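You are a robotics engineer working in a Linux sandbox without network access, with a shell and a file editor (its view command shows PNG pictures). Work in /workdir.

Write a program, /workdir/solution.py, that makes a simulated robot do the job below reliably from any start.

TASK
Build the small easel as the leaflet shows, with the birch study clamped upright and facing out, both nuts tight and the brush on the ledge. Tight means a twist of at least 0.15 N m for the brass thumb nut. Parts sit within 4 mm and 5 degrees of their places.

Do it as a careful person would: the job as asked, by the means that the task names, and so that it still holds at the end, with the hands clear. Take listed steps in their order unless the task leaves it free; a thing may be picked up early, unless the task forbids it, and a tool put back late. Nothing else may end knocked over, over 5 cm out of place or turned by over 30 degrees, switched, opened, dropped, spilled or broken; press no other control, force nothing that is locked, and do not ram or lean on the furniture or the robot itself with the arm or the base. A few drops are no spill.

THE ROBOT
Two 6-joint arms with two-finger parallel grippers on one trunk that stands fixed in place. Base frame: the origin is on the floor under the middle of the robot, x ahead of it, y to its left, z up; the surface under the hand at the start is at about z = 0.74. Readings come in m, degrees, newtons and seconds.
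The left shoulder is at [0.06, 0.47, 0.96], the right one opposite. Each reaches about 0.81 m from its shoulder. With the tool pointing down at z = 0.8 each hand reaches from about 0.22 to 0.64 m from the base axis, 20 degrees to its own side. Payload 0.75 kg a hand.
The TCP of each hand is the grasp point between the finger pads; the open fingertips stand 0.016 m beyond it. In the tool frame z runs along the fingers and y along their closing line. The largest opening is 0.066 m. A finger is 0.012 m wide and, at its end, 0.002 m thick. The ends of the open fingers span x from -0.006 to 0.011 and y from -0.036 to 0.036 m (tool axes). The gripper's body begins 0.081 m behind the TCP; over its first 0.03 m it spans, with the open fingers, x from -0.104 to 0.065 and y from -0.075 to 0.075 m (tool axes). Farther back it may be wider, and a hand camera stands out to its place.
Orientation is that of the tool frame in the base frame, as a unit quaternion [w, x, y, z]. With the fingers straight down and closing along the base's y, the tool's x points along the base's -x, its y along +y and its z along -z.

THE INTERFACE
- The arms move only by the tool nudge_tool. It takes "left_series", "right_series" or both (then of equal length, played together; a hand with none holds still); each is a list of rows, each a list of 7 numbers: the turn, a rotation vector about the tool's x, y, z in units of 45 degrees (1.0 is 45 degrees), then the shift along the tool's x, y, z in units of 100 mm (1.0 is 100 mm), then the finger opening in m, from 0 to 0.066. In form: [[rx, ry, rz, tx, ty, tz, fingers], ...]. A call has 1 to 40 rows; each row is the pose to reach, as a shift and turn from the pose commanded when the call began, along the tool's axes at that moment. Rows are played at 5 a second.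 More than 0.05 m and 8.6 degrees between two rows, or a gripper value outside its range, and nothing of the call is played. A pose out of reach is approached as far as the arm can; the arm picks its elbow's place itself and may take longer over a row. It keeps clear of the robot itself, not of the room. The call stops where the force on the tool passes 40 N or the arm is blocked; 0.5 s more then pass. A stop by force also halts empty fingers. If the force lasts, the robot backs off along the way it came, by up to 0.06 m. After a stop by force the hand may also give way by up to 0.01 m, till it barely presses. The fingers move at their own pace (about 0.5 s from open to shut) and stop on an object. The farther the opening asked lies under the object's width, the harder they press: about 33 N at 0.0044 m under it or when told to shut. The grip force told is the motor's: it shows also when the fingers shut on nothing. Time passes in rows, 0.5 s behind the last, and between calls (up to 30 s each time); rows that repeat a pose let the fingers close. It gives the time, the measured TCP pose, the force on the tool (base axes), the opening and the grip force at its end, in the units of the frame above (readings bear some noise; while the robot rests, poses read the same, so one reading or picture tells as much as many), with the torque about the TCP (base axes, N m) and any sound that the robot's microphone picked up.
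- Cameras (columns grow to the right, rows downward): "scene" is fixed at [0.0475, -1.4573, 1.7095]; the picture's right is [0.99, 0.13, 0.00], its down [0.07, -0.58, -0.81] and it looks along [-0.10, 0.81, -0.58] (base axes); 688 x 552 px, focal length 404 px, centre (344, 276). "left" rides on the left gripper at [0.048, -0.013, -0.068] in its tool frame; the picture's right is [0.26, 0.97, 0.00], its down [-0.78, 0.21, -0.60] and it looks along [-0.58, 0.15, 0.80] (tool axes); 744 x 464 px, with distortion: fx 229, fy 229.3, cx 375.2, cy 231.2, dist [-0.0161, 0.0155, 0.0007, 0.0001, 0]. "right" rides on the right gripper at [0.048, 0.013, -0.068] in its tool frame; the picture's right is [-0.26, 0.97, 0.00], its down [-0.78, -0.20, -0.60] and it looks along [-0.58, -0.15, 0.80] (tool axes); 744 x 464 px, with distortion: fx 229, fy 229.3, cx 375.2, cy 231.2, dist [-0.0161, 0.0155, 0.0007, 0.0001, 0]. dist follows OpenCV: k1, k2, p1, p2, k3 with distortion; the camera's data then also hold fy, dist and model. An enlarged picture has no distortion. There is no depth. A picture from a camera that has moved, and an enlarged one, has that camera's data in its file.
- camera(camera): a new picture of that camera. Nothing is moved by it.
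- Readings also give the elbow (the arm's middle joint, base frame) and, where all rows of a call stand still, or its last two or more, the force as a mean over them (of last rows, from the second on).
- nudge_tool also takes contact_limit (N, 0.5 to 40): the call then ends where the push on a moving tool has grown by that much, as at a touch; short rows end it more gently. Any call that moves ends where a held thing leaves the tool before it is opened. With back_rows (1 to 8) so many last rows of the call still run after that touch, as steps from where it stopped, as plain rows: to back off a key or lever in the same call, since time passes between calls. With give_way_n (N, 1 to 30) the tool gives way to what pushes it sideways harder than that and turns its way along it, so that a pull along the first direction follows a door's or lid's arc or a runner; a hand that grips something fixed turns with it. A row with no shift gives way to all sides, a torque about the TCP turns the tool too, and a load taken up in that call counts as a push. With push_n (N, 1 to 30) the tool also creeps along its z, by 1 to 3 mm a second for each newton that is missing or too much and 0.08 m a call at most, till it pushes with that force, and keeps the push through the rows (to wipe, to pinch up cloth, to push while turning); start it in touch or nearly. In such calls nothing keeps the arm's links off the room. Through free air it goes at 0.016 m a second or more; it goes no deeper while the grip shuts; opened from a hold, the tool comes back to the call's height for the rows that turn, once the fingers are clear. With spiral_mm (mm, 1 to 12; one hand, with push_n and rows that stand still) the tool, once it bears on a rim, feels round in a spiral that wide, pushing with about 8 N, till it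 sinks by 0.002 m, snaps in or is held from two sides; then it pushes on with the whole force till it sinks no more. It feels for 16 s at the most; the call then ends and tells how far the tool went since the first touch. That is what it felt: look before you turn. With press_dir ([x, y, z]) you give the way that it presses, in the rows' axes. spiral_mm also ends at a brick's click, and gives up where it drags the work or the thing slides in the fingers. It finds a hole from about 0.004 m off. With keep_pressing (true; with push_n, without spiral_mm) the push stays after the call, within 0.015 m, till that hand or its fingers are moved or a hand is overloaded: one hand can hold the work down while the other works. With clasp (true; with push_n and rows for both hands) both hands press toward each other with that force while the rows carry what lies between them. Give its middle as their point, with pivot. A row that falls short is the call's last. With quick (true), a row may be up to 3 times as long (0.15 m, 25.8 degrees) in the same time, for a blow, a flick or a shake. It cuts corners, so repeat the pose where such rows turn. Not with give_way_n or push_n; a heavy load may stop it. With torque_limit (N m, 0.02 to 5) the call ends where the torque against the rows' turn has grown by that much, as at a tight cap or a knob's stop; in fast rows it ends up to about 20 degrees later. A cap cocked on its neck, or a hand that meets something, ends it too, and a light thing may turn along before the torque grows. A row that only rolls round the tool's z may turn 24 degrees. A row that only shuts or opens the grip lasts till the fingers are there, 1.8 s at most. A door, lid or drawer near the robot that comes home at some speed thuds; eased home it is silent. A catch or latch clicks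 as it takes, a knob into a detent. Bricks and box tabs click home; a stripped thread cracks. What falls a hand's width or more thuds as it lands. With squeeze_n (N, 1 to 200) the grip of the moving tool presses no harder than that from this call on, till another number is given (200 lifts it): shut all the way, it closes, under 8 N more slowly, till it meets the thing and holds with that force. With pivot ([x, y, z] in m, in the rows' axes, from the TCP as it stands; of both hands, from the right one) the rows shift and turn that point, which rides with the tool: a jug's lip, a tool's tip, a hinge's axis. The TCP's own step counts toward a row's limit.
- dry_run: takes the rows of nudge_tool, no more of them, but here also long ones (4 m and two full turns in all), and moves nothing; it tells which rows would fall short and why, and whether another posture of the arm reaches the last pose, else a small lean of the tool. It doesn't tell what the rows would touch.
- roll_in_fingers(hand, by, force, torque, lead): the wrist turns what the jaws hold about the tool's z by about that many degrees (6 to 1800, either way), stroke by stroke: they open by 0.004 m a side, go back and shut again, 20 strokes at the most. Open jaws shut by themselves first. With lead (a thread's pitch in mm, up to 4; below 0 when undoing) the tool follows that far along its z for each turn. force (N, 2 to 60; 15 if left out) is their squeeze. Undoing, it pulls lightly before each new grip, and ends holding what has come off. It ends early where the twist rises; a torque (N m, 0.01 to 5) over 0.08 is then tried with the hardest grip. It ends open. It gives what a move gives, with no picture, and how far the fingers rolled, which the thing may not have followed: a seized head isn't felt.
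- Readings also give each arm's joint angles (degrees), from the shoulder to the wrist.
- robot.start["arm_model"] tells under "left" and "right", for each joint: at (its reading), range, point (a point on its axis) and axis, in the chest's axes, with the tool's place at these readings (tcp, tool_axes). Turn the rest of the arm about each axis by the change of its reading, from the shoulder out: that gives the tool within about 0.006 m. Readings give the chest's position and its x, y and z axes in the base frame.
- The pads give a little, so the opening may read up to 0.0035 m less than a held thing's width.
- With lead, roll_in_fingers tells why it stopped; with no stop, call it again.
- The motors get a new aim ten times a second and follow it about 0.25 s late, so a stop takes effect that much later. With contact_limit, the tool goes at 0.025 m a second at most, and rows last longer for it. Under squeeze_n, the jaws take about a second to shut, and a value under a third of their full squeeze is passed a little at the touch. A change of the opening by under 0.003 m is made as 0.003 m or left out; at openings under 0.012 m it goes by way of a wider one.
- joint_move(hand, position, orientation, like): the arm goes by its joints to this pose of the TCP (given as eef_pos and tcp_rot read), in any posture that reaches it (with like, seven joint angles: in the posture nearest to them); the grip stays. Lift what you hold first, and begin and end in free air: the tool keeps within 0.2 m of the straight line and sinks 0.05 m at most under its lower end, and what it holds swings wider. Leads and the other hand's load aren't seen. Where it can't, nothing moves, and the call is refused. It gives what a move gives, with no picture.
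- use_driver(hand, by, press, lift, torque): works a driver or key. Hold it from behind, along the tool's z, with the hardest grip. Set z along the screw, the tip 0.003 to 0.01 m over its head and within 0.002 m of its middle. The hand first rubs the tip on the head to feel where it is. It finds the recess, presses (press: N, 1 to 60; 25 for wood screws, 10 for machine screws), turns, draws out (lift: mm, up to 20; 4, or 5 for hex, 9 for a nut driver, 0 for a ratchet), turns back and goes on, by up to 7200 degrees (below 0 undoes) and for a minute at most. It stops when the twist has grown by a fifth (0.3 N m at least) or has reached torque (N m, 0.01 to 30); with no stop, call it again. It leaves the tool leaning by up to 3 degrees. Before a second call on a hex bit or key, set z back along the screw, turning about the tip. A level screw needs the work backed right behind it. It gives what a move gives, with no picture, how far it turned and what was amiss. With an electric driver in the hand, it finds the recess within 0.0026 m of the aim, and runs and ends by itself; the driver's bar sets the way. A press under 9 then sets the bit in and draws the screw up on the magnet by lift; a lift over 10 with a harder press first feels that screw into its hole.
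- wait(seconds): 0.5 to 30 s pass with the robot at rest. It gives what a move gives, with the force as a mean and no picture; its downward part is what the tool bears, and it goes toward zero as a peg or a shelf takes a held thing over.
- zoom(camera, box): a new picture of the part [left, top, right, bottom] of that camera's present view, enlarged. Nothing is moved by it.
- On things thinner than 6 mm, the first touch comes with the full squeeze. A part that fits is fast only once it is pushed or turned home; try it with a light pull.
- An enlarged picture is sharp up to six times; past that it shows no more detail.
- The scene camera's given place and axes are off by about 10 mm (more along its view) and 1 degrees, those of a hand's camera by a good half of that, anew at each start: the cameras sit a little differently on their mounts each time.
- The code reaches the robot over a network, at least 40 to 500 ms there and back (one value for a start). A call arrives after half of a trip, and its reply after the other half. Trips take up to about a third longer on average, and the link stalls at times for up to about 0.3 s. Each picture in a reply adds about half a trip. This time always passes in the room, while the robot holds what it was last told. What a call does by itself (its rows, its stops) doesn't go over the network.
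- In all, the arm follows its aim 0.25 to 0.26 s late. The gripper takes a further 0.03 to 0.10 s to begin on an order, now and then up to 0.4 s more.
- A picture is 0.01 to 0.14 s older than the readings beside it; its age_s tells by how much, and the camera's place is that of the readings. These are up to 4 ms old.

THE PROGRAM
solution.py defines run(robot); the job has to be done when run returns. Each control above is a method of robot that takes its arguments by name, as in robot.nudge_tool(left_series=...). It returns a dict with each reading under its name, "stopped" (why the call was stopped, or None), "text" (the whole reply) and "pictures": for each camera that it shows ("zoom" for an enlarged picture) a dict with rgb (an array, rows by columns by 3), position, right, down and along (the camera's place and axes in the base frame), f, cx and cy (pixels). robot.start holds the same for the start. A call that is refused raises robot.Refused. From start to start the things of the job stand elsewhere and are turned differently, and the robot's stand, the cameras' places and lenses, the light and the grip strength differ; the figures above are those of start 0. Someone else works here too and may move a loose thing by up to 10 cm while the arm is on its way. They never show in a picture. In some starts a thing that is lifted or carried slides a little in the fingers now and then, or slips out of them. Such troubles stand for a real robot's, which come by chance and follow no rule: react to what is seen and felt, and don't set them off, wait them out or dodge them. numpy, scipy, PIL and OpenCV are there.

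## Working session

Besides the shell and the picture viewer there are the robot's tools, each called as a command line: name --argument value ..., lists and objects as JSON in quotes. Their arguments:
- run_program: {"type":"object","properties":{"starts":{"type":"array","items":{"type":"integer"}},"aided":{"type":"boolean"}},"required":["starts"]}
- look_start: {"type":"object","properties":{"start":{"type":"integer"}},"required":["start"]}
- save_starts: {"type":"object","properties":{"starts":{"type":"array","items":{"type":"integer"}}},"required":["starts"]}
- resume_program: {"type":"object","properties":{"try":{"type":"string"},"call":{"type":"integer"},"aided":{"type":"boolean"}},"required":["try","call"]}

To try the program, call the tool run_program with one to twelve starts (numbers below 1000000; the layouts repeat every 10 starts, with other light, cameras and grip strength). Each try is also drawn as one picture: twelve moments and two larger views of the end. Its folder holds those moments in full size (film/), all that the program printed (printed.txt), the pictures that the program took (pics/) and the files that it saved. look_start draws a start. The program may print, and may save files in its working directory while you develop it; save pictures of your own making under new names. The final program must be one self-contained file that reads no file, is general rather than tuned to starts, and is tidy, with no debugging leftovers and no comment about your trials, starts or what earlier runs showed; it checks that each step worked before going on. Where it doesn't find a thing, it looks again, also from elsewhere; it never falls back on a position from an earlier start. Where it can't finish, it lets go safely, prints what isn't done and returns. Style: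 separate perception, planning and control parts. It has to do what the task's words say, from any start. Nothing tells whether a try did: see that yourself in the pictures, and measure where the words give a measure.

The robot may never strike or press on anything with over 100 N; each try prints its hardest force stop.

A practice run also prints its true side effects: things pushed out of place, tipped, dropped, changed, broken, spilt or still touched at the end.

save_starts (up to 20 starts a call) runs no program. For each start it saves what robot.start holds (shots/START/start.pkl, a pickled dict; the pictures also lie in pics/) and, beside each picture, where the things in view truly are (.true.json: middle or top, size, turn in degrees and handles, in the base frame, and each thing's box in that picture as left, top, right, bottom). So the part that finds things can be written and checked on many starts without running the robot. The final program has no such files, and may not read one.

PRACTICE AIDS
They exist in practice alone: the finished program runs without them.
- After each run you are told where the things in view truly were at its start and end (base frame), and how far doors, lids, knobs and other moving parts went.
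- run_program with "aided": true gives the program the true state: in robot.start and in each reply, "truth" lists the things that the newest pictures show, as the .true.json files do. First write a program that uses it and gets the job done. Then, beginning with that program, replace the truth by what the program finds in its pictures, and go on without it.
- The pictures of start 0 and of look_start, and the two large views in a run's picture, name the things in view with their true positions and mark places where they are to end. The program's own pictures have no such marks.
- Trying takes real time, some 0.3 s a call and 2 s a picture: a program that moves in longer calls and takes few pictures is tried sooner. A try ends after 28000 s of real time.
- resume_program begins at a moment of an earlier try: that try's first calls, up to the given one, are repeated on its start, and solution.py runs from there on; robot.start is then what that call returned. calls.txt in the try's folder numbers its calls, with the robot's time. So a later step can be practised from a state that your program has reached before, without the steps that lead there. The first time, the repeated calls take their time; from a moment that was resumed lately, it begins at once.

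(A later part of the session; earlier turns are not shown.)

```bash
cd /workdir; cat src/k_*.py src/m_*.py
```

```text
# ============================================================================
# PLANNING 3: the next step that brings a part nearer to its seat, and where to watch from
# ============================================================================

# action: "seat", "hand over" or "lay". place: the part's pose at the end of it. grasp: that of the other hand.
Step = collections.namedtuple("Step", "action cost place grasp")
RESTING = {side: np.array([shift(x, sign * y, z) @ ry(180) for x, y, z in ((0.3, 0.43, 1.06), (0.3, 0.55, 1.1), (0.38, 0.45, 1.13))])
           for side, sign in zip(SIDES, (1, -1))}


class Planner:
    def __init__(self, tracker):
        self.tracker, self.rng = tracker, np.random.default_rng(0)

    def scenery(self, without=()):
        """The bodies of the room and of all parts that no hand holds."""
        tracker = self.tracker
        bodies = [(ROBOT_AND_TABLE, tracker.place("trunk"))]
        if tracker.knows("board"):
            bodies.append((BEYOND_BOARD, tracker.place("board")))
        free = [name for name in tracker.parts() if name not in without and tracker.parent[name] not in SIDES]
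        return bodies + [(shape_of(name), tracker.place(name)) for name in free]

    def arm(self, side, angles=None):
        """The bodies of an arm and of what it holds."""
        tracker = self.tracker
        bodies = arm_bodies(tracker.linkage(side), side, tracker.angles(side) if angles is None else angles, tracker.opening[side])
        return bodies + [(shape_of(name), bodies[-1][1] @ tracker.local[name]) for name in tracker.children(side)]

    def space(self, side, bodies):
        """The room for an arm with what it holds."""
        name = self.tracker.held(side)
        return Space(self.tracker.linkage(side), side, bodies, name and (shape_of(name), self.tracker.local[name]))

    def route(self, side, goal, gap=-0.002):
        space, opening = self.space(side, self.scenery() + self.arm(OTHER[side])), self.tracker.opening[side]
        return space.route(self.tracker.angles(side), goal, opening) if space.gaps(goal[None], opening)[0] > gap else None

    def costs(self, side, name, grasps, places, lift=EZ * LIFT):
        """For each grasp and place, the cost of taking the part from there or of setting it down."""
        if not len(grasps) or not len(places):
            return np.full((len(grasps), max(1, len(places))), np.inf)
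        lines = lines_of(np.array(places), grasps, lift)
        space = Space(self.tracker.linkage(side), side, self.scenery((name,)))
        cost = space.cost_along(lines.reshape(-1, *lines.shape[2:]), np.repeat(grasps.openings, len(places)))
        return cost.reshape(len(grasps), len(places))

    # ---- seats

    def easel(self):
        return self.tracker.place("base") @ SOCKETS

    def seats(self, name):
        """The poses in the room, all alike, of the first seat for this kind of part that is still free."""
        tracker, fitting = self.tracker, FITTINGS_OF[kind(name)]
        taken = [tracker.place(other)[:3, 3] for other in tracker.children("base") if kind(other) == kind(name) and other != name]
        seats = [self.easel() @ seat for seat in fitting.seats]
        seat = next(seat for seat in seats if all(np.linalg.norm(seat[:3, 3] - spot) > 0.03 for spot in taken))
        return seat @ np.array(fitting.alike)

    def over_seat(self, name, seat, height):
        """The pose at a height over a seat (in the base's axes), with the part's holes round the posts as they really stand."""
        tracker = self.tracker
        place, holes, crossings = shift(*self.easel()[:3, 2] * height) @ tracker.place("base") @ seat, [], []
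        for post in self.posts(name, seat):
            relative = inv(place) @ tracker.place(post)
            crossings.append(relative[:2, 3] - relative[:2, 2] * relative[2, 3] / relative[2, 2])
            holes.append((0, POST_GAP * round(crossings[-1][1] / POST_GAP)))
        if not holes:
            return place
        holes, misses = np.array(holes), np.array(crossings) - holes
        yaw = -(holes[:, 1] @ misses[:, 0]) / (holes[:, 1] @ holes[:, 1] + 1e-9)
        return place @ shift(*misses.mean(axis=0)) @ rz(np.degrees(yaw))

    def posts(self, name, seat):
        """The posts that guide a part to its seat (in the base's axes)."""
        tracker, wanted = self.tracker, {"ledge": "upright", "rail": "upright", "nut": "upright", "clamp": "mast"}.get(kind(name))
        posts = [post for post in tracker.children("base") if kind(post) == wanted]
        return [post for post in posts if kind(name) != "nut" or abs(tracker.local[post][1, 3] - seat[1, 3]) < 0.03]

    def seating_costs(self, side, name, grasps):
        fitting, up = FITTINGS_OF[kind(name)], self.easel()[:3, 2]
        places = shift(*up * fitting.drop) @ self.seats(name)
        usable = coaxial(grasps) if kind(name) == "nut" else np.ones(len(grasps), bool)
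        costs = np.full((len(grasps), len(places)), np.inf)
        costs[usable] = self.costs(side, name, grasps[usable], places, up * (fitting.gates[0] + HOVER))
        return costs

    def final_grasps(self, name):
        """For each arm the best grasps in which it can seat the part."""
        grasps = grasps_of(kind(name))
        return {side: grasps.best(self.seating_costs(side, name, grasps).min(axis=1), 400) for side in SIDES}

    # ---- steps with a part in the hand: each gives, for the best of some grasps, its index and the Step

    def seat(self, side, name, grasps, finals):
        costs = self.seating_costs(side, name, grasps) + grasps.costs[:, None]
        index, seat = np.unravel_index(costs.argmin(), costs.shape)
        return index, Step("seat", costs[index, seat], self.seats(name)[seat], None)

    def hand_over(self, side, name, grasps, finals):
        best = 0, Step("hand over", np.inf, None, None)
        for index in range(min(len(grasps), 24)):
            if grasps.costs[index] < best[1].cost - 0.5 and (index < 8 or best[1].place is None):
                step = self.meeting(side, name, grasps[index], finals[OTHER[side]])
                best = min(best, (index, step), key=lambda entry: entry[1].cost)
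        return best

    def meeting(self, side, name, grasp, wanted):
        """A pose in the air at which the other hand can take the part in one of the wanted grasps."""
        tracker, other, none = self.tracker, OTHER[side], Step("hand over", np.inf, None, None)
        if not len(wanted):
            return none
        backs = np.array([shift(z=-back) for back in (0, STAND_OFF / 2, STAND_OFF)])
        giving = grasp.poses[0] @ backs
        giver = Obstacles([(shape, tool) for tool in giving for shape in (HANDS[side], finger_blocks(round(1000 * grasp.openings[0])))])
        gaps = np.min([giver.hand_gaps(other, wanted.poses @ back, wanted.openings, 0.012) for back in backs], axis=0)
        wanted = wanted.best(np.where(gaps > 0.005, 0.004 / np.maximum(gaps, 0.005), np.inf), 24)
        if not len(wanted):
            return none
        turns = Rotation.random(2500, random_state=self.rng).as_matrix()
        middles = self.rng.uniform((0.28, -0.16, 0.93), (0.52, 0.16, 1.18), (len(turns), 3))
        places = poses(turns, middles - turns @ shape_of(name).centre)
        own = tracker.linkage(side).solve(places[:, None] @ giving)
        free = np.isfinite(own).all(axis=(1, 2))
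        places, own = places[free], own[free]
        theirs = tracker.linkage(other).solve(places[:, None, None] @ wanted.poses[:, None] @ backs)
        costs = wanted.costs + strain(theirs).max(axis=2) + strain(own).max(axis=1)[:, None]
        costs += np.nan_to_num(self.way(other, theirs[:, :, 0]) + self.way(side, own[:, :1]))
        scenery = self.scenery((name,))
        for flat in np.argsort(costs, axis=None)[:60]:
            at, index = np.unravel_index(flat, costs.shape)
            if not np.isfinite(costs[at, index]):
                break
            arms = {side: (own[at], grasp.openings[0]), other: (theirs[at, index], wanted.openings[index])}
            gaps = [Obstacles(scenery).gaps_of(shape_of(name), places[at:at + 1])[0] - 0.02]
            for arm, (angles, opening) in arms.items():
                facing = arm_bodies(tracker.linkage(OTHER[arm]), OTHER[arm], arms[OTHER[arm]][0][0], arms[OTHER[arm]][1])
                load = shape_of(name), inv(grasp.poses[0] if arm == side else wanted.poses[index])
                gaps.append(Space(tracker.linkage(arm), arm, facing).gaps(angles, opening).min() - 0.004)
                gaps.append(Space(tracker.linkage(arm), arm, scenery, load).gaps(angles, opening).min() - PATH_GAP)
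            if min(gaps) > 0:
                return Step("hand over", grasp.costs[0] + costs[at, index], places[at], wanted[index])
        return none

    def way(self, side, angles):
        """A small cost for the way that an arm has to go."""
        return 0.3 * np.abs(angles - self.tracker.angles(side)) @ LEVERS

    def spots(self, name, way, count=1500):
        """Free poses on the board at which the part could be laid."""
        board, shape = self.tracker.place("board"), shape_of(name)
        points = apply(board, np.c_[self.rng.uniform(-BOARD_HALF, BOARD_HALF, (count, 2)), np.zeros(count)])
        yaws = poses(spin(2, self.rng.uniform(0, 360, count)), points * [1, 1, 0])
        places = yaws @ laid(name, way)
        corners = np.einsum("nij,cj->nci", (inv(board) @ places)[:, :2], np.c_[shape.corners.reshape(-1, 3), np.ones(8 * len(shape.corners))])
        places = places[np.all(np.abs(corners) < BOARD_HALF - 0.012, axis=(1, 2))]
        others = [body for body in self.scenery((name, "board")) if body[0] is not ROBOT_AND_TABLE] + [(FITTINGS, board)]
        return places[Obstacles(others).gaps_of(shape, places, 0.025) > 0.018]

    def lay_for(self, side, name, grasps, takers, spots):
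        """Laying the part on one of some spots, from which an arm can take it in one of its grasps (takers)."""
        later = np.full(len(spots), np.inf)
        for arm, wanted in takers.items():
            if len(wanted):
                later = np.minimum(later, (self.costs(arm, name, wanted, spots) + wanted.costs[:, None]).min(axis=0))
        good = np.argsort(later)[:min(120, np.isfinite(later).sum())]
        if not len(good):
            return 0, Step("lay", np.inf, None, None)
        grasps = grasps[np.arange(min(len(grasps), 80))]
        alike = np.array(FITTINGS_OF[kind(name)].alike if len(grasps) == 1 else [np.eye(4)])
        places = (spots[good, None] @ alike).reshape(-1, 4, 4)
        costs = self.costs(side, name, grasps, places) + grasps.costs[:, None] + np.repeat(later[good], len(alike))
        index, spot = np.unravel_index(costs.argmin(), costs.shape)
        return index, Step("lay", costs[index, spot], places[spot], None)

    def lay(self, side, name, grasps, finals):
        takers = {arm: wanted[self.spread_out(wanted, 24)] for arm, wanted in finals.items()}
        return self.lay_for(side, name, grasps, takers, self.spots(name, WAYS_TO_LIE[kind(name)][0])[:400])

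    def spread_out(self, grasps, count):
        return self.rng.permutation(min(len(grasps), 4 * count))[:count]

    def lay_aside(self, side, name, grasps, finals, allowed=None):
        """Laying the part the usual way up where the other arm, or failing that this one, gets at it easily."""
        spots = self.spots(name, WAYS_TO_LIE[kind(name)][0])
        spots = (spots if allowed is None else spots[allowed(spots)])[:200]
        every = grasps_of(kind(name))
        from_above = every[(laid(name, WAYS_TO_LIE[kind(name)][0]) @ every.poses)[:, 2, 2] < -0.6]
        sample = from_above[self.spread_out(from_above, 60)]
        takers = {OTHER[side]: sample, side: Grasps(sample.poses, sample.widths, sample.costs + 3)}
        return self.lay_for(side, name, grasps, takers, spots)

    def hand_back(self, side, name, grasps, finals):
        """Handing the part over in any grasp, for a fresh start."""
        every = grasps_of(kind(name))
        return self.hand_over(side, name, grasps, {OTHER[side]: every.best(self.rng.uniform(0, 2, len(every)), 400)})

    def choose(self, name, options, steps=None):
        """The simplest kind of step that is open to some arm in one of its grasps (options), at the least cost."""
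        finals, best = self.final_grasps(name), None
        for extra, step_with in enumerate(steps or (self.seat, self.hand_over, self.lay, self.lay_aside, self.hand_back)):
            if best and (best[0] < extra + 1.5 or extra > 2):
                break
            for side, grasps in options.items():
                if len(grasps):
                    index, step = step_with(side, name, grasps, finals)
                    if np.isfinite(step.cost) and (best is None or step.cost + extra < best[0]):
                        best = step.cost + extra, side, grasps[index], step
        return best and best[1:]

    def first_step(self, name, steps=None):
        """The arm and the grasp that should take up a part, with the Step to follow; or None."""
        grasps, place = grasps_of(kind(name)), self.tracker.place(name)
        return self.choose(name, {side: grasps.best(self.costs(side, name, grasps, [place])[:, 0], 400) for side in SIDES}, steps)

    def next_step(self, name, steps=None):
        """The same for a part that is held."""
        side = self.tracker.parent[name]
        grasp = Grasps([inv(self.tracker.local[name])], [self.tracker.opening[side]], [0.0])
        return self.choose(name, {side: grasp}, steps)

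    # ---- views

    def cameras(self, side, foci, distances, elevations, pitches, count=1500):
        """Camera poses within reach that have a focus so far above the picture's middle; their postures and costs."""
        rng, mount = self.rng, self.tracker.local[side + " camera"]
        around = spin(2, rng.uniform(0, 360, count)) @ spin(1, 90 + rng.uniform(*elevations, count))
        turns = around @ spin(2, rng.uniform(0, 360, count)) @ spin(0, -rng.uniform(*pitches, count))
        cameras = poses(turns, rng.choice(foci, count) - around[:, :, 2] * rng.uniform(*distances, (count, 1)))
        angles = self.tracker.linkage(side).solve(cameras @ inv(mount))
        within = np.isfinite(angles).all(axis=1)
        return cameras[within], angles[within], strain(angles[within]) + self.way(side, angles[within])

    def free_among(self, side, angles, costs, bodies, count):
        """The indices of the cheapest postures that keep clear of some bodies."""
        order = np.argsort(costs)[:4 * count]
        return order[self.space(side, bodies).gaps(angles[order], self.tracker.opening[side]) > PATH_GAP + 0.006][:count]

    def overview(self, side, points, wants, shown):
        """High postures, the best first, that show most of some points by how much each is wanted; and that amount.
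        shown tells for points in the camera's axes whether they are in its open view."""
        cameras, angles, costs = self.cameras(side, points[wants > 0.2 * wants.max()], (0.25, 0.46), (50, 90), (0, 35), 2500)
        local = np.einsum("npi,nij->npj", points - cameras[:, None, :3, 3], cameras[:, :3, :3])
        sharpness = ramp((cameras[:, 2, 3, None] - BOARD_TOP) / (local ** 2).sum(axis=2), 0.8, 2.2)
        gains = (shown(local) * sharpness) @ wants * (cameras[:, 2, 3] > BOARD_TOP + 0.24) / (1 + 0.3 * costs)
        best = self.free_among(side, angles, -gains, self.scenery(), 5)
        return angles[best], gains[best].max(initial=0)

    def view(self, side, focus, subjects, distances=(0.12, 0.32), elevations=(5, 80), busy=(), used=()):
        """Postures, the best first, from which a camera sees the edges of some bodies (subjects) near the focus.
        They keep clear of the busy bodies, and differ from the camera positions already used."""
        bodies = self.scenery() + self.arm(OTHER[side])
        cameras, angles, costs = self.cameras(side, [focus], distances, elevations, (20, 33))
        best = self.free_among(side, angles, costs, bodies + list(busy), 70)
        cameras, angles, costs = cameras[best], angles[best], costs[best]
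        solids = [solid for shape, place in bodies[2:] for solid in shape.solids_at(place)]
        for k, eye in enumerate(cameras[:, :3, 3]):
            costs[k] += 6 * np.linalg.norm(eye - focus) + sum(max(0, 2 - angle_between(eye - focus, old - focus) / 25) for old in used)
            moved = [(np.c_[planes[:, :3], planes[:, 3] - planes[:, :3] @ eye], centre - eye, radius) for planes, centre, radius in solids]
            for shape, place in subjects:
                points, _, _, seen = shape.contour(apply(inv(place), eye))
                points = apply(place, points)
                near = np.argsort(np.linalg.norm(points - focus, axis=1))[:400:4]
                shown = seen[near] & ~hidden(points[near] - eye, moved)
                costs[k] -= 1.5 * np.log(shown.mean() + 0.02)
        return angles[np.argsort(costs)]


# ============================================================================
# CONTROL 1: bringing a soft arm to where it is wanted
# ============================================================================

JOINT_SIGNS = {"left": np.array([-1, 1, 1, -1, 1, -1]), "right": np.ones(6)}
STIFFNESS = np.array([2, 4.2, 3.9, 1.4, 2, 0.2])
FAST, SLOW, CREEP = 0.033, 0.012, 0.004


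class Trouble(Exception):
    """A step did not work."""


class Lag:
    """By how much each joint's command must lead its reading: the joint sags under the arm's
    weight, and friction holds it back. Three gains of each joint are learnt as the arm moves."""

    SAG = np.array([0, 0.152, 0.14, 0.75, 0.42, 0])
    PLAY, PLAY_UNDER_LOAD = np.array([0.3, 0.2, 0.15, 0.12, 0.07, 0.27]), np.array([0, 0.065, 0.075, 0.08, 0, 0])
    NOISE = np.array([0.06, 0.13, 0.22, 0.17, 0.16, 0.2])
    USUAL, DOUBT = np.array([0.0, 1.0, 1.0]), np.array([0.05, 0.1, 0.2])

    def __init__(self):
        self.gains = np.tile(self.USUAL, (6, 1))
        self.covariance = np.tile(np.diag(self.DOUBT) ** 2, (6, 1, 1))

    def terms(self, weight, direction):
        return np.c_[np.ones(6), -self.SAG * weight, direction * (self.PLAY + self.PLAY_UNDER_LOAD * np.abs(weight))]

    def expected(self, weight, direction):
        return (self.terms(weight, direction) * self.gains).sum(axis=1)

    def learn(self, weight, direction, lag, way):
        """Takes the lag that was left at the end of a free move, over which the joints went some way."""
        terms = self.terms(weight, direction)
        miss = np.clip(lag - self.expected(weight, direction), -2 * self.NOISE, 2 * self.NOISE)
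        for k in np.flatnonzero(np.abs(way) > 0.2):
            covariance = self.covariance[k] + np.diag(0.1 * self.DOUBT) ** 2
            gain = covariance @ terms[k] / (terms[k] @ covariance @ terms[k] + self.NOISE[k] ** 2)
            self.gains[k] = np.clip(self.gains[k] + gain * miss[k], self.USUAL - 3 * self.DOUBT, self.USUAL + 3 * self.DOUBT)
            self.covariance[k] = covariance - np.outer(gain, terms[k] @ covariance)


def read_pose(reply, side):
    return pose(Rotation.from_quat(np.roll(reply[side + "_tcp_rot"], -1)).as_matrix(), reply[side + "_eef_pos"])


def nominal_linkage(chest, side):
    return Linkage(shift(*np.round(chest, 3)) @ SHOULDERS[side])


def read_angles(reply, side):
    """The joint readings, made finer by the reading of the TCP."""
    linkage = nominal_linkage(reply["chest position"], side)
    angles = np.array(reply[side + "_joint angles"])[[0, 1, 3, 4, 5, 6]] * JOINT_SIGNS[side]
    slope, miss = linkage.jacobian(angles), to_twist(inv(linkage.tool(angles)) @ read_pose(reply, side))
    weighted = slope.T @ np.linalg.inv(spread(0.06, 0.05))
    return angles + np.degrees(np.linalg.solve(weighted @ slope + np.eye(6) / np.radians(0.04) ** 2, weighted @ miss))


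def paced(path, pace):
    """Postures along a path, one for each row. They begin gently, keep to the pace and end slowly."""
    tools, steps = ARM.tool(path), np.abs(np.diff(path, axis=0))
    lengths = np.array([max(far, turned * FAST / 6.6) for far, turned in map(apart, tools, tools[1:])])
    along = np.r_[0, np.cumsum(np.maximum(lengths, steps.max(axis=1) * FAST / 10) + 1e-9)]
    fine = np.linspace(0, along[-1], 400)
    speed = np.interp(fine, along, np.broadcast_to(pace, len(path)))
    speed = np.minimum.reduce([speed, 0.005 + 0.8 * fine, 0.0015 + 0.65 * (along[-1] - fine)])
    rows = np.r_[0, np.cumsum(np.diff(fine) / speed[1:])]
    marks = np.interp(np.linspace(0, rows[-1], 1 + int(np.ceil(rows[-1])))[1:], rows, fine)
    return np.array([np.interp(marks, along, joint) for joint in path.T]).T


class Arm:
    """Poses and postures given to an arm are true ones, as the tracker knows them."""

    def __init__(self, robot, tracker, side):
        self.robot, self.tracker, self.side, self.lag = robot, tracker, side, Lag()
        self.nominal, self.direction, self.fingers = nominal_linkage(robot.start["chest position"], side), np.zeros(6), FULLY_OPEN
        self.read(robot.start)
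        self.command = read_pose(robot.start, side)

    def read(self, reply):
        self.reply = reply
        for side in SIDES:
            self.tracker.moved(side, read_angles(reply, side))
            self.tracker.opening[side] = float(np.clip(reply[side + "_width"], 0, FULLY_OPEN))

    def tool(self):
        return self.tracker.place(self.side)

    def solve(self, tools):
        return self.tracker.linkage(self.side).solve(tools @ inv(self.tracker.local[self.side]))

    def weight(self, angles):
        name = self.tracker.held(self.side)
        if name is None or kind(name) not in FITTINGS_OF:
            return ARM.weight(angles)
        return ARM.weight(angles, FITTINGS_OF[kind(name)].mass, middle_of(name, self.tracker.local[name]))

    def anchor(self):
        """Sets the commanded pose afresh, in free air, so that it is known exactly."""
        angles = self.tracker.readings[self.side]
        self.command = self.nominal.tool(angles + self.lag.expected(self.weight(angles), np.zeros(6)))
        turned = np.roll(Rotation.from_matrix(self.command[:3, :3]).as_quat(), 1)
        self.read(self.robot.joint_move(hand=self.side, position=self.command[:3, 3].tolist(), orientation=turned.tolist()))
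        self.direction = np.zeros(6)

    def play(self, commands, **options):
        """Sends commanded poses as rows. Tells whether all of them were played."""
        rows = [self.command]
        for command in commands:
            far, turned = apart(rows[-1], command)
            count = int(np.ceil(max(far / 0.047, turned / 8.2, 0.5)))
            rows += [blend(rows[-1], command, (k + 1) / count) for k in range(count)]
        for start in range(1, len(rows), 40):
            steps = inv(self.command) @ np.array(rows[start:start + 40])
            series = [np.r_[turn_of(step) / 45, step[:3, 3] * 10, self.fingers].tolist() for step in steps]
            self.read(self.robot.nudge_tool(**{self.side + "_series": series}, **options))
            self.command = self.command @ steps[-1]
            if self.reply["stopped"] or "out of reach" in self.reply["text"]:
                self.command, self.direction = read_pose(self.reply, self.side), np.zeros(6)
                return False
        return True

    def follow(self, path, pace, free=True, **options):
        """Moves along postures, leading each joint by its lag. Unless free, the tool may touch something."""
        start = mark = self.tracker.readings[self.side]
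        aims = []
        for wanted in paced(path - self.tracker.offsets[self.side], pace):
            moving = np.abs(wanted - mark) > 0.02
            self.direction, mark = np.where(moving, np.sign(wanted - mark), self.direction), np.where(moving, wanted, mark)
            aims.append(wanted + self.lag.expected(self.weight(wanted), self.direction))
        done = self.play(self.nominal.tool(np.array(aims)), **options)
        if done and free:
            self.lag.learn(self.weight(wanted), self.direction, aims[-1] - self.tracker.readings[self.side], wanted - start)
        return done

    def line(self, target, pace=SLOW, free=True, **options):
        """Moves the tool straight to a pose."""
        far, turned = apart(self.tool(), target)
        shares = np.linspace(0, 1, 2 + int(max(far / 0.008, turned / 3)))
        path = self.solve(np.array([blend(self.tool(), target, share) for share in shares]))
        path[0] = self.tracker.angles(self.side)
        if not np.isfinite(path).all():
            raise Trouble(f"the {self.side} arm cannot reach that far")
        return self.follow(path, pace, free, **options)

    def settle(self, target, tolerance, points=(PINCH,), loose=np.zeros(3)):
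        """Moves to a pose in free air, and corrects till some points of the tool are within tolerance of theirs.
        Along the loose direction they may be four times as far off. Gives how far off they are."""
        for attempt in range(5):
            misses = apply(target, points) - apply(self.tool(), points)
            miss = np.linalg.norm(misses - 0.75 * np.outer(misses @ loose, loose), axis=1).max()
            if miss < tolerance or attempt == 4 or (attempt == 2 and miss > 0.006):
                return miss
            if not self.line(target):
                raise Trouble(f"the {self.side} arm was stopped")

    def press(self, force, point):
        """Pushes for a moment with a force at a point of the room, and eases off."""
        angles, tool = self.tracker.readings[self.side], self.tool()
        local = force @ tool[:3, :3]
        wrench, slope = np.r_[local, np.cross(apply(inv(tool), point), local)], ARM.jacobian(angles)
        direction, extra = np.sign(slope.T @ wrench), slope.T @ wrench / STIFFNESS
        aim = angles + self.lag.expected(self.weight(angles), direction)
        self.play(self.nominal.tool(aim + np.outer([0.2, 0.4, 0.6, 0.8, 1, 1], extra)))
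        self.relax()

    def relax(self):
        """Lets the command follow the arm, so that it presses on nothing."""
        angles, self.direction = self.tracker.readings[self.side], np.zeros(6)
        self.play([self.nominal.tool(angles + self.lag.expected(self.weight(angles), self.direction))])

    def grip(self, opening):
        """Opens the fingers so far, or shuts them. Gives the opening that they then have."""
        before, self.fingers = self.fingers, float(np.clip(opening, 0, FULLY_OPEN))
        if self.fingers != before:
            self.play([self.command] * 2)
        return self.tracker.opening[self.side]
```

```bash
cd /workdir; cat src/n_*.py src/o_*.py src/p_*.py; cat dev/hooks.py dev/build.py dev/mock.py dev/t21.py dev/tools.py
```

```text
# ============================================================================
# CONTROL 2: moving about, looking, and handling a part
# ============================================================================


class Handling:
    def __init__(self, robot):
        self.robot, self.tracker = robot, Tracker(np.round(robot.start["chest position"], 3))
        self.arms = {side: Arm(robot, self.tracker, side) for side in SIDES}
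        self.eyes, self.planner = Eyes(robot, self.tracker), Planner(self.tracker)

    # ---- moving about

    def drive(self, side, goals, gap=-0.002):
        """Goes to the first of some postures that has a gap round it and a free way to it. Tells whether there was one."""
        for goal in goals:
            route = np.isfinite(goal).all() and self.planner.route(side, goal, gap)
            if route:
                if not self.arms[side].follow(route[0], np.interp(route[1], (0.005, FAR), (SLOW, FAST))):
                    raise Trouble(f"the {side} arm was stopped on its way")
                return True
        return False

    def park(self, side):
        return self.drive(side, self.arms[side].solve(RESTING[side]))

    def travel(self, side, tool):
        """Goes to a pose of the tool, with the other arm sent home if that stands in the way."""
        goals = [self.arms[side].solve(tool)]
        if not (self.drive(side, goals) or self.park(OTHER[side]) and self.drive(side, goals)):
            raise Trouble(f"the {side} arm has no free way")

    def make_way(self, side, tools):
        """Sends the other arm home if it stands near some poses of this one."""
        postures = self.arms[side].solve(np.array(tools))
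        space = self.planner.space(side, self.planner.arm(OTHER[side]))
        if space.gaps(postures[np.isfinite(postures).all(axis=1)], FULLY_OPEN).min(initial=FAR) < 0.025:
            self.park(OTHER[side])

    # ---- looking

    def watch(self, side, focus, names=(), busy=(), **options):
        """Brings a camera to where it sees the named parts near a focus, clear of some poses (busy) of the other tool."""
        subjects = [(shape_of(name), self.tracker.place(name)) for name in names]
        postures = [self.arms[OTHER[side]].solve(tool) for tool in busy]
        bodies = [body for angles in postures if np.isfinite(angles).all() for body in self.planner.arm(OTHER[side], angles)]
        return self.drive(side, self.planner.view(side, focus, subjects, busy=bodies, **options)[:5])

    def calibrate(self, side):
        self.arms[side].anchor()
        for opening in (0.03, FULLY_OPEN):
            self.arms[side].grip(opening)
            self.eyes.calibrate(side)

    def find(self, names):
        """Looks over the board, each time where it has been seen least, till the named parts are known."""
        tracker, eyes = self.tracker, self.eyes
        grid = np.stack(np.meshgrid(*(np.arange(-half, half + 0.01, 0.025) for half in BOARD_HALF + 0.025), [0.01]), -1).reshape(-1, 3)
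        wants, lookers = np.ones(len(grid)), [side for side in SIDES if not tracker.held(side)]
        for count in range(16):
            missing = [name for name in names if not tracker.knows(name)]
            if not missing:
                return
            points, views = apply(tracker.place("board") if tracker.knows("board") else IN_FRONT, grid), {}
            for side in lookers:
                if self.arms[side].fingers < FULLY_OPEN:
                    self.arms[side].grip(FULLY_OPEN)
                views[side] = self.planner.overview(side, points, wants, functools.partial(eyes.shown, side, eyes.covered(side, own=True)))
            side = max(views, key=lambda side: views[side][1])
            if self.drive(side, views[side][0][:2]) or self.park(OTHER[side]) and self.drive(side, views[side][0]):
                wants[eyes.shown(side, eyes.covered(side), apply(inv(tracker.place(side + " camera")), points))] *= 0.15
                for hint in eyes.survey(side, missing, thorough=count > 7):
                    near = np.linalg.norm(points[:, None, :2] - hint[::5, :2], axis=2).min(axis=1) < 0.04
                    wants[near] = 30 * np.median(wants) / max(1, near.sum()) ** 0.5
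        missing = [name for name in names if not tracker.knows(name)]
        if missing:
            raise Trouble("cannot find: " + ", ".join(missing))

    def sight(self, side, name):
        """Measures a part from where the camera is. Tells whether it was seen."""
        return name in self.eyes.look(side, [name], self.eyes.whole(name), [name])

    def locate(self, name):
        """Measures a part that lies on the board from a good viewpoint, and forgets it if it is not there."""
        middle = middle_of(name, self.tracker.place(name))
        for side in sorted(SIDES, key=lambda side: abs(SHOULDERS[side][1, 3] - middle[1])):
            near = 0.1 + 0.3 * shape_of(name).size.max()
            if not self.tracker.held(side) and self.watch(side, middle, [name], distances=(near, 0.33), elevations=(30, 85)):
                if self.sight(side, name):
                    return
        self.tracker.forget(name)
        raise Trouble(f"the {name} is not where it was")

    # ---- taking and letting go

    def reach_for(self, side, name, grasp):
        """Brings the open fingers round a part, measuring it on the way."""
        tracker, arm, planned, opening = self.tracker, self.arms[side], self.tracker.place(name), grasp.openings[0]

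        def target(back):
            return tracker.place(name) @ grasp.poses[0] @ shift(z=-back)

        if tracker.parent[name] not in SIDES:
            self.make_way(side, [target(0), target(STAND_OFF), shift(z=LIFT) @ target(0)])
        if arm.fingers > opening + 0.003:
            arm.grip(opening)
        tight = self.planner.space(side, [(shape_of(name), planned)]).gaps(arm.solve(target(STAND_OFF)[None]), opening)[0] < PATH_GAP
        if tight or tracker.parent[name] in SIDES:
            if self.drive(side, arm.solve(np.array([target(back) for back in (0.1, 0.08, 0.12)])), PATH_GAP):
                arm.grip(opening)
                self.sight(side, name)
        self.travel(side, target(STAND_OFF))
        arm.grip(opening)
        if not self.sight(side, name) and tracker.parent[name] == "room":
            self.locate(name)
            self.travel(side, target(STAND_OFF))
        if np.linalg.norm(apply(tracker.place(name) - planned, grasp.poses[0][:3, 3])) > (0.015 if tracker.parent[name] == "room" else 0.03):
            raise Trouble(f"the {name} has moved")
        arm.settle(target(STAND_OFF), 0.004)
        arm.settle(target(0.02), 0.002)
        self.sight(side, name)
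        if arm.settle(target(0.02), 0.002) > 0.005 or arm.settle(target(0), 0.0015) > 0.004:
            self.let_go(side, opening)
            raise Trouble(f"the fingers do not get round the {name}")

    def take(self, side, name, grasp):
        self.reach_for(side, name, grasp)
        arm = self.arms[side]
        width = arm.grip(0)
        if not -0.0045 < width - grasp.widths[0] < 0.003:
            self.let_go(side, grasp.openings[0])
            raise Trouble(f"the fingers did not close on the {name}")
        carry = adjoint(grasp.poses[0] @ shift(*PINCH))
        self.tracker.add(name, side, inv(grasp.poses[0]), carry @ spread((2, 0.7, 2), (1.5, 3, 1.5)) @ carry.T)

    def let_go(self, side, opening=None):
        """Opens the fingers and draws them back. What they held stays where it is."""
        tracker, arm, name = self.tracker, self.arms[side], self.tracker.held(side)
        if name:
            arm.relax()
            tracker.attach(name, "room")
        arm.grip(opening or tracker.opening[side] + 0.013)
        arm.line(arm.tool() @ shift(z=-STAND_OFF), free=False)

    def pick_up(self, side, name, grasp):
        self.take(side, name, grasp)
        if not self.arms[side].line(shift(z=LIFT) @ self.arms[side].tool()):
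            raise Trouble(f"the {name} did not come up")
        self.sight(side, name)

    def hand_over(self, side, name, step):
        self.travel(side, step.place @ inv(self.tracker.local[name]))
        self.sight(side, name)
        opening = self.tracker.opening[side] + 0.013
        self.take(OTHER[side], name, step.grasp)
        self.let_go(side, opening)
        self.sight(OTHER[side], name)

    def lay(self, side, name, step):
        tracker, arm = self.tracker, self.arms[side]

        def target(height):
            return shift(z=height) @ step.place @ inv(tracker.local[name])

        self.make_way(side, [target(0), target(LIFT), target(0) @ shift(z=-STAND_OFF)])
        self.travel(side, target(LIFT))
        self.eyes.look(side, ["board", name], self.eyes.whole(name, 0.1), [name])
        arm.settle(target(0.012), 0.002)
        self.sight(side, name)
        arm.line(target(-0.003), CREEP, free=False)
        self.let_go(side)
        tracker.add(name, "room", flat_near(name, tracker.place(name)), shape_of(name).spread(2, 2))
        if not self.sight(side, name):
            self.locate(name)
        self.eyes.rest(name)


# ============================================================================
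# CONTROL 3: seating a part on the easel, with the other hand's camera watching
# ============================================================================


class Seating:
    """One attempt to lower a held part onto its seat."""

    def __init__(self, handling, name, place):
        self.handling, self.tracker, self.planner, self.name = handling, handling.tracker, handling.planner, name
        self.side, self.fitting = self.tracker.parent[name], FITTINGS_OF[kind(name)]
        self.arm, self.seat = handling.arms[self.side], inv(self.tracker.place("base")) @ place
        self.tips = np.outer(self.fitting.tips, EY)
        self.guides = self.planner.posts(name, self.seat) or ["ledge" if self.tracker.parent.get("ledge") == "base" else "base"]
        self.views = []

    def place(self, height):
        return self.planner.over_seat(self.name, self.seat, height)

    def tool(self, height):
        return self.place(height) @ inv(self.tracker.local[self.name])

    def offsets(self):
        """Where the part's tips are from their seats, in the sockets' axes."""
        tips, axes = apply(self.tracker.place(self.name), self.tips), self.planner.easel()[:3, :3]
        height = ((tips - apply(self.place(0), self.tips)) @ axes)[:, 2].mean()
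        return (tips - apply(self.place(height), self.tips)) @ axes + height * EZ

    def height(self):
        return self.offsets()[:, 2].mean()

    def astray(self):
        """How far the part is off its way down, and by how much it is turned."""
        return np.abs(self.offsets()[:, :2]).max(), apart(self.tracker.place(self.name), self.place(0))[1]

    def doubt(self):
        """How uncertain it is where the part's tips are across their way down."""
        deviations = []
        for guide in self.guides:
            covariance = self.tracker.belief(guide, self.name)[1]
            slopes = [(inv(self.planner.easel()) @ self.tracker.place(self.name))[:2, :3] @ np.c_[np.eye(3), -skew(tip)] for tip in self.tips]
            deviations.append(min(np.linalg.eigvalsh(slope @ covariance @ slope.T)[-1] for slope in slopes) ** 0.5)
        return max(deviations)

    def new_view(self, height):
        """Brings the other hand's camera to a new view of the tips at about this height."""
        watcher, top = OTHER[self.side], self.fitting.gates[0] + HOVER
        busy = [self.tool(level) for level in np.linspace(0, top, 2 + int(top / 0.04))] + [self.tool(0) @ shift(z=-STAND_OFF)]
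        near = 0.09 + 0.8 * np.ptp(self.fitting.tips)
        self.handling.watch(watcher, self.place(height)[:3, 3], [self.name] + self.guides, busy, distances=(near, 0.32), used=self.views)
        self.views.append(self.tracker.place(watcher + " camera")[:3, 3])

    def inspect(self, touched=(), wide=False):
        """Measures the part and what guides it with both cameras. Tells whether the part was seen."""
        eyes, names, touched = self.handling.eyes, self.guides + [self.name], set(touched)
        margin = np.array(list(itertools.product((-1, 1), repeat=3))) * (0.07 if wide else 0.04)
        around = (apply(self.tracker.place(self.name), self.tips)[:, None] + margin).reshape(-1, 3)
        seen = eyes.look(self.side, names, np.vstack([eyes.whole(self.name), around]), touched)
        seen |= eyes.look(OTHER[self.side], names, np.vstack([eyes.whole(self.name), around]) if wide else around, touched - seen)
        return self.name in seen

    def line_up(self, height):
        """Holds the part in free air right over its way down."""
        for attempt in range(7):
            tips, leeway = apply(self.tracker.local[self.name], np.vstack([self.tips, 0.05 * EZ])), self.fitting.leeway * (1 + 0.1 * attempt)
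            self.arm.settle(self.tool(height), 0.35 * leeway, tips, self.planner.easel()[:3, 2])
            if not self.inspect() or self.doubt() > 0.45 * leeway:
                self.new_view(height)
            elif self.astray()[0] + 1.2 * self.doubt() < leeway and self.astray()[1] < 1.2 + 0.2 * attempt:
                return
        raise Trouble(f"the {self.name} cannot be lined up")

    def lower(self, height):
        """Lowers the part, which may rub. Tells whether it got there."""
        self.arm.line(self.tool(height), CREEP if self.height() - height < 0.03 else SLOW, free=False)
        self.inspect(["base", self.name, *self.guides])
        return self.height() < max(height, 0) + 0.0025

    def levels(self):
        """The heights at which to stop and look on the way down."""
        marks = [gate - 0.008 for gate in self.fitting.gates if gate > 0.015] + [self.fitting.drop - 0.003]
        levels = marks[:1]
        for upper, lower in zip(marks, marks[1:]):
            levels += list(np.linspace(upper, lower, 2 + int((upper - lower) / 0.035))[1:])
        return levels

    def run(self):
        first = self.fitting.gates[0]
        self.handling.make_way(self.side, [self.tool(0), self.tool(first + HOVER), self.tool(0) @ shift(z=-STAND_OFF)])
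        self.handling.travel(self.side, self.tool(first + HOVER))
        self.new_view(first)
        self.inspect([self.name], wide=True)
        for _ in range(3):
            self.line_up(first + 0.005)
            if all(self.lower(level) or self.lower(level) for level in self.levels()):
                return
            self.arm.line(self.tool(first + 0.012), free=False)
            self.new_view(first)
            self.inspect([self.name], wide=True)
        raise Trouble(f"the {self.name} does not go down")


# ============================================================================
# THE JOB
# ============================================================================


class Job(Handling):
    def seat(self, side, name, step):
        seating = Seating(self, name, step.place)
        seating.run()
        self.let_go(side)
< truncated lines 290-300 >
...is no way to handle the {name}")
        side, grasp, step = plan
        if held:
            {"seat": self.seat, "hand over": self.hand_over, "lay": self.lay}[step.action](side, name, step)
        else:
            self.pick_up(side, name, grasp)

    def recover(self):
        for side in SIDES:
            name = self.tracker.held(side)
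            if name and self.tracker.opening[side] < 0.004:
                self.tracker.forget(name)

    def fit(self, name):
        for _ in range(12):
            if self.tracker.parent.get(name) == "base":
                return
            try:
                self.advance(name)
            except Trouble as trouble:
                print("Trouble:", trouble)
                self.recover()
        raise Trouble(f"the {name} is not fitted")

    def prepare(self):
        for side in SIDES:
            self.calibrate(side)
        for side in SIDES:
            self.eyes.survey(side, [])
        self.find(["base", *LOOSE_PARTS])

    def steps(self):
        yield self.prepare
        for name in ("upright 1", "upright 2", "ledge", "mast", "study", "clamp", "rail"):
            yield functools.partial(self.fit, name)


def run(robot):
    job = Job(robot)
    try:
        for step in job.steps():
            step()
    except Trouble as trouble:
        print("Not done:", trouble)

# ---------------------------------------------------------------- DEV HOOKS
import pickle,time,base64,zlib,traceback,os
np.set_printoptions(precision=1,suppress=True,linewidth=200)
class Counting:
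    def __init__(s,robot,n): s.robot,s.start,s.n,s.clock,s.truth=robot,robot.start,n,0,{}
    def __getattr__(s,name):
        f=getattr(s.robot,name)
        def call(**kw):
            s.n+=1; r=f(**kw); s.clock=r.get('clock',s.clock)
            if r.get('truth'): s.truth=r['truth']
            extra=[l for l in r['text'].split('\n') if not l.startswith(('left_','right_','chest','clock','right joints','left joints','stops so far','truth')) and name not in('zoom','camera')]
            if extra: log('   !',name,' | '.join(extra)[:600])
            return r
        return call
R=None; LOGF=None; SHOTS=[]; CUR=[None]
def log(*a):
    LOGF.write('%4d %5.0f '%(R.n,R.clock)+' '.join(str(x) for x in a)+'\n'); LOGF.flush()
def short(v):
    if isinstance(v,np.ndarray): return str((v[:3,3]*1e3)) if v.shape==(4,4) else (str(v.round(3)) if v.size<4 else '..')
    if isinstance(v,Grasps): return 'pinch%s z%s y%s'%(apply(v.poses[0],PINCH)*1e3,v.poses[0][:3,2],v.poses[0][:3,1])
    if isinstance(v,Step): return '%s %.1f'%(v.action,v.cost)
    if isinstance(v,float): return '%.4f'%v
    if isinstance(v,(list,tuple)): return '['+','.join(short(x) for x in v[:4])+']'
    return str(v)[:40]
def trace(cls,name,after=None,before=True):
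    f=getattr(cls,name)
    def g(self,*a,**k):
        if before: log('>',name,*map(short,a))
        r=f(self,*a,**k)
        if after: after(self,r,*a,**k)
        return r
    setattr(cls,name,g)
def flush_pic():
    if CUR[0] is None: return
    n,side,pic,items,state=CUR[0]; CUR[0]=None
    im=np.clip(pic.rgb,0,255).astype(np.uint8); raw=im.copy(); y=16
    for name,fit in items:
        for u,a in zip(fit.outline.pixels,fit.agree): cv2.circle(im,tuple(int(v) for v in np.rint(u*8)),9,(0,200,0) if a>.3 else (255,0,0),-1,cv2.LINE_AA,3)
    cv2.putText(im,'%d %s '%(n,side)+' '.join('%s %.2f'%(a,f.quality) for a,f in items),(4,y),0,.5,(255,0,255),1,cv2.LINE_AA)
    cv2.imwrite('v%04d.jpg'%n,im[...,::-1],[1,85])
    if KEEP: pickle.dump((side,pic.f,pic.centre,pic.tint,state),open('v%04d.pkl'%n,'wb'))
    if items: log('    see',n,side,' '.join('%s %.2f/%d'%(a,f.quality,f.count) for a,f in items))
def state_of(T): return pickle.dumps(T.__dict__)
def new_pic(eyes,pic,side,*a,**k): flush_pic(); CUR[0]=(R.n,side,pic,[],state_of(eyes.tracker))
trace(Eyes,'picture',new_pic,False)
def took(T,r,frame,name,fit):
    if CUR[0]: CUR[0][3].append((name,fit))
trace(Tracker,'take',took,False)
def measured(eyes,fit,side,pic,name,*a,**k):
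    if fit is not None and fit.quality<=FAIR and CUR[0]: CUR[0][3].append(('BAD-'+name,fit))
trace(Eyes,'measure',measured,False)
for n in ('look','survey','calibrate'): trace(Eyes,n,lambda *a,**k:flush_pic(),False)
MOVES=[]
_follow=Arm.follow
def follow2(arm,path,pace,free=True,**k):
    T=arm.tracker; q0=T.readings[arm.side].copy(); d0=arm.direction.copy(); c0=arm.nominal.solve(arm.command); t0=R.clock
    ok=_follow(arm,path,pace,free,**k); w=path[-1]-T.offsets[arm.side]
    MOVES.append(dict(n=R.n,side=arm.side,q0=q0,d0=d0,c0=c0,want=w,q=T.readings[arm.side].copy(),d=arm.direction.copy(),c=arm.nominal.solve(arm.command),g=arm.weight(w),free=free and ok,dt=R.clock-t0,path=paced(path-T.offsets[arm.side],pace)))
    pickle.dump(MOVES,open('moves.pkl','wb')); return ok
Arm.follow=follow2
def followed(arm,ok,path,pace,free=True,**k):
    T=arm.tracker; goal=T.linkage(arm.side).tool(path[-1])@T.local[arm.side]; e=(arm.tool()-goal)[:3,3]*1e3
    log('    move',arm.side,'%.0fmm'%(1e3*np.linalg.norm(ARM.tool(path[-1])[:3,3]-ARM.tool(path[0])[:3,3])),'' if free else 'contact','' if ok else 'STOPPED','err',e,'%.1fdeg'%apart(goal,arm.tool())[1],'F',np.array(arm.reply[arm.side+'_ft_force']),'w %.1f'%(1e3*T.opening[arm.side]))
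trace(Arm,'follow',followed,False)
trace(Arm,'grip',lambda a,r,o:log('    grip',a.side,'%.1f -> %.1f'%(o*1e3,r*1e3),a.reply[a.side+'_finger_force']),False)
trace(Arm,'press',lambda a,r,*k:log('    pressed',a.side))
for n in ('park','find','locate','reach_for','let_go','hand_over','lay','watch'): trace(Handling,n)
def inspected(s,r,*a,**k):
    T=s.tracker; g=to_twist(inv(T.local[s.name])) 
    log('  * %s offs'%s.name,(s.offsets()*1e3).ravel(),'turn',turn_of(inv(s.place(0))@T.place(s.name)),'doubt %.2f'%(1e3*s.doubt()),'pinch',apply(inv(T.local[s.name]),PINCH)*1e3,'z',(inv(T.local[s.name])[:3,2]*57.3))
trace(Seating,'inspect',inspected,False)
for n in ('line_up','lower'): trace(Seating,n)
for n in ('first_step','next_step'): trace(Planner,n,lambda p,r,name,*a,**k:log('PLAN',name,short(r) if r else None,r and p.tracker.linkage(r[0]).solve(r[2].place@r[1].poses[0]).round()),False)
def report(job):
    T=job.tracker
    for n in T.children('base'):
        k=FITTINGS_OF[kind(n)]; e=min((inv(SOCKETS@s@a)@T.local[n] for s in k.seats for a in k.alike),key=lambda m:apart(m,np.eye(4))[0]+1e-4*apart(m,np.eye(4))[1])
        log('  = ',n,e[:3,3]*1e3,turn_of(e))
def save(job):
    d={'n':R.n,'T':job.tracker.__dict__,'tint':job.eyes.tint,'lens':{s:(l.f,l.centre,l.size) for s,l in job.eyes.lens.items()},
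       'arms':{s:dict(command=a.command,direction=a.direction,fingers=a.fingers,lag=a.lag.__dict__,reply={k:v for k,v in a.reply.items() if k not in('pictures','arm_model')}) for s,a in job.arms.items()},
       'job':{k:v for k,v in job.__dict__.items() if k not in('robot','tracker','arms','eyes','planner')},'step':STEP[0]}
    pickle.dump(d,open('ck%04d.pkl'%R.n,'wb')); log('CHECKPOINT',R.n)
STEP=[0]
_advance=Job.advance
def advance(job,*a,**k): save(job); return _advance(job,*a,**k)
Job.advance=advance
_init=Trouble.__init__
def tinit(s,*a): log('TROUBLE',*a); _init(s,*a)
Trouble.__init__=tinit
def run(robot):
    global R,LOGF
    LOGF=open('log.txt','w'); t0=time.time()
    if RESUME:
        d=pickle.loads(zlib.decompress(base64.b64decode(RESUME))); R=Counting(robot,d['n'])
        R.start=dict(d['arms']['left']['reply'],pictures={s:dict(f=l[0],cx=l[1][0]+.5,cy=l[1][1]+.5,rgb=np.zeros((l[2][1],l[2][0],3))) for s,l in d['lens'].items()}); R.start['chest position']=[0,0,.96]
        job=Job(R); job.tracker.__dict__.update(d['T']); job.eyes.tint=d['tint']; job.__dict__.update(d['job'])
        for s,a in d['arms'].items(): job.arms[s].lag.__dict__.update(a.pop('lag')); job.arms[s].__dict__.update(a)
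        first=d['step']
    else: R=Counting(robot,0); job=Job(R); first=0
    try:
        if 'experiment' in globals(): experiment(job)
        else:
            for k,step in enumerate(job.steps()):
                if k>=UNTIL: break
                if k>=first: STEP[0]=k; log('STEP',k); save(job); step(); report(job)
            STEP[0]=k+(k<UNTIL)
    except Trouble as t: print('Not done:',t)
    except Exception: log(traceback.format_exc()); print(traceback.format_exc()[-900:])
    flush_pic(); save(job)
    T=job.tracker
    for n in T.parts(): log('END',n,T.parent[n],middle_of(n,T.place(n))*1e3,'%.1f'%heading(T.place(n)@(ry(-90) if kind(n) in('mast','upright') else np.eye(4))))
    print('calls',R.n,'clock',R.clock,'real %.0f'%(time.time()-t0),'cpu %.0f'%time.process_time())
"""build.py [final] [until=N] [resume=runs/X/ckN.pkl] [exp=file]"""
import sys,glob,base64,zlib
a=dict(x.split('=') if '=' in x else (x,1) for x in sys.argv[1:])
s=''.join(open(f).read() for f in sorted(glob.glob('/workdir/src/*.py')))
if 'final' not in a:
    s+='\nUNTIL=%s; KEEP=True\nRESUME=%r\n'%(a.get('until',99),base64.b64encode(zlib.compress(open(a['resume'],'rb').read())).decode() if 'resume' in a else '')
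    s+=open('/workdir/dev/hooks.py').read()
    if 'exp' in a: s+=open(a['exp']).read()
compile(s,'solution.py','exec'); open('/workdir/solution.py','w').write(s.rstrip()+'\n'); print(len(s.split('\n')),'lines')
BASES={0:(.507,-.12),1:(.457,-.07),2:(.507,-.07),3:(.507,-.02),4:(.507,-.02),5:(.457,-.12),6:(.557,-.02),7:(.457,-.07),8:(.507,-.02),9:(.457,-.07)}
def things(n):
    T={}
    for f in glob.glob(f'/workdir/shots/{n}/pics/*.true.json'):
        for t in json.load(open(f))['things']: T[(t['name'],tuple(np.round(t['centre'][:2],2)))]=t
    return list(T.values())
def world(n):
    T=Tracker([0,0,.96]); b=BASES[n]; cov=spread(.1,.1)
    T.add('base','room',shift(*b,.751),cov); T.add('board','room',shift(*b,.751)@BOARD_FROM_BASE,cov); T.add('study','room',T.place('board')@HOLDER,cov)
    T.add('brush','room',T.place('board')@RESTS@shift(z=.014),cov); c={'upright':0,'nut':0}
    for t in sorted(things(n),key=lambda t:t['centre'][1]):
        k={'easel upright':'upright','easel mast':'mast','easel ledge':'ledge','easel clamp block':'clamp','easel head rail':'rail','brass thumb nut':'nut'}.get(t['name'])
        if not k: continue
        name=k
        if k in c: c[k]+=1; name=f'{k} {c[k]}'
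        P=laid(name,rz(t['yaw']+90)@WAYS_TO_LIE[k][0],*t['centre'][:2])
        if k=='nut' and t['tilt']>20: P=pose(ry(t['tilt']),t['centre'])@shift(z=-.008)
        T.add(name,'room',P,cov)
    for s in SIDES: T.moved(s,T.linkage(s).solve(RESTING[s][0]))
    return T
def describe(T,side,tool): 
    z=tool[:3,2]; return 'az %.0f pitch %.0f q %s'%(np.degrees(np.arctan2(z[1],z[0])),np.degrees(np.arcsin(-z[2])),np.round(T.linkage(side).solve(tool)).astype(int))
def pretend(T,P,name,steps=None,verbose=True,once=False):
    t=time.time(); r=P.first_step(name,steps)
    for k in range(6):
        if not r: print('   ',name,'NO PLAN'); break
        side,g,step=r
        if T.parent[name]=='room':
            tool=T.place(name)@g.poses[0]; print(f'  {name}: {side} picks at',apply(g.poses[0],PINCH)*1e3,describe(T,side,tool))
            T.moved(side,T.linkage(side).solve(shift(z=.05)@tool)); T.add(name,side,inv(g.poses[0]),spread(.1,.1)); T.opening[side]=g.widths[0]
        print(f'      {step.action} cost {step.cost:.1f}',describe(T,side,step.place@g.poses[0]),middle_of(name,step.place).round(3),'%.1fs'%(time.time()-t)); t=time.time()
        goal=T.linkage(side).solve((shift(*P.easel()[:3,2]*(FITTINGS_OF[kind(name)].gates[0]+HOVER)) if step.action=='seat' else shift(z=.05*(step.action=='lay')))@step.place@g.poses[0])
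        if P.route(side,goal) is None: print('      NO ROUTE')
        T.moved(side,T.linkage(side).solve(RESTING[side][0])); T.opening[side]=.066
        if step.action=='hand over':
            o=OTHER[side]; T.moved(o,T.linkage(o).solve(step.place@step.grasp.poses[0])); T.add(name,o,inv(step.grasp.poses[0]),spread(.1,.1)); T.opening[o]=step.grasp.widths[0]
            print('         to',apply(step.grasp.poses[0],PINCH)*1e3); r=P.next_step(name)
        elif step.action=='lay':
            T.add(name,'room',step.place,spread(.1,.1))
            if once: return
            r=P.first_step(name)
        else: T.add(name,'base',inv(T.place('base'))@step.place,spread(.1,.1)); return
    T.add(name,'base',inv(T.place('base'))@P.seats(name)[0],spread(.1,.1))
exec(open('dev/env.py').read()); exec(open('dev/mock.py').read()); np.set_printoptions(precision=3)
for n in map(int,sys.argv[1]):
    T=world(n); P=Planner(T); print('layout',n,BASES[n],[k for k in LOOSE_PARTS if not T.knows(k)])
    for name in ('upright 1','upright 2','ledge','mast','study','clamp','rail','brush'):
        if T.knows(name): pretend(T,P,name)
np.set_printoptions(precision=2,suppress=True,linewidth=170)
U=np.array([1e3,1e3,1e3,57.3,57.3,57.3])
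def overlay(pic,items,name=None):
    im=np.clip(pic.rgb,0,255).astype(np.uint8)
    for o,ag in items:
        for k,u in enumerate(o.pixels):
            c=(0,0,255) if ag is None else ((0,200,0) if ag[k]>.3 else (255,0,0))
            cv2.circle(im,tuple(int(v) for v in np.rint(u*8)),8,c,-1,cv2.LINE_AA,3)
    if name: cv2.putText(im,name,(5,18),0,.55,(255,0,255),2)
    return im
def sheet(ims,fn,n=3,scale=1):
    while len(ims)%n: ims=ims+[ims[0]*0]
    h=max(i.shape[0] for i in ims); w=max(i.shape[1] for i in ims)
    ims=[np.pad(i,((0,h-i.shape[0]),(0,w-i.shape[1]),(0,0))) for i in ims]
    W=np.vstack([np.hstack(ims[k:k+n]) for k in range(0,len(ims),n)])
    cv2.imwrite(fn,cv2.resize(W,None,fx=scale,fy=scale,interpolation=cv2.INTER_AREA)[...,::-1])
def campose(p):
    u,_,v=np.linalg.svd(np.c_[p['right'],p['down'],p['along']]); return pose(u@v,p['position'])
def drawblocks(im,pic,poses,halves,col=(255,255,0)):
    S=np.array(list(itertools.product((-1,1),repeat=3)))
    for M,h in zip(poses,halves):
        P=apply(M,S*h); u=pic.project(P)
        for a in range(8):
            for b in (1,2,4):
                if a<a^b and P[a,2]>.01 and P[a^b,2]>.01: cv2.line(im,tuple(int(v) for v in u[a]),tuple(int(v) for v in u[a^b]),col,1,cv2.LINE_AA)
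def logpics(run,tag): return [e for e in pickle.load(open(f'/workdir/runs/{run}/log.pkl','rb')) if e[0]=='pic' and e[2] in tag]
def loadview(run,n):
    d=glob.glob('/workdir/runs/'+run+'*')[0]; side,f,c,tint,st=pickle.load(open(d+'/v%04d.pkl'%n,'rb'))
    T=Tracker([0,0,.96]); T.__dict__.update(pickle.loads(st))
    js=sorted(glob.glob(d+'/pics/*_zoom.json')); k=[int(x[-8:-4]) for x in sorted(glob.glob(d+'/v*.pkl'))].index(n)
    js.sort(key=lambda p:int(os.path.basename(p).split('_')[0]))
    pic=Picture(dict(f=f,cx=c[0]+.5,cy=c[1]+.5,rgb=cv2.imread(js[k][:-4]+'png')[...,::-1]),tint)
    return side,pic,T
def offline_eyes(T,pic):
    E=Eyes.__new__(Eyes); E.tracker=T; E.tint={s:pic.tint.copy() for s in SIDES}; E.picture=lambda *a,**k:pic; return E
def loadck(run,n):
    d=pickle.load(open(glob.glob('/workdir/runs/'+run+'*')[0]+'/ck%04d.pkl'%n,'rb')); T=Tracker([0,0,.96]); T.__dict__.update(d['T']); return T
```

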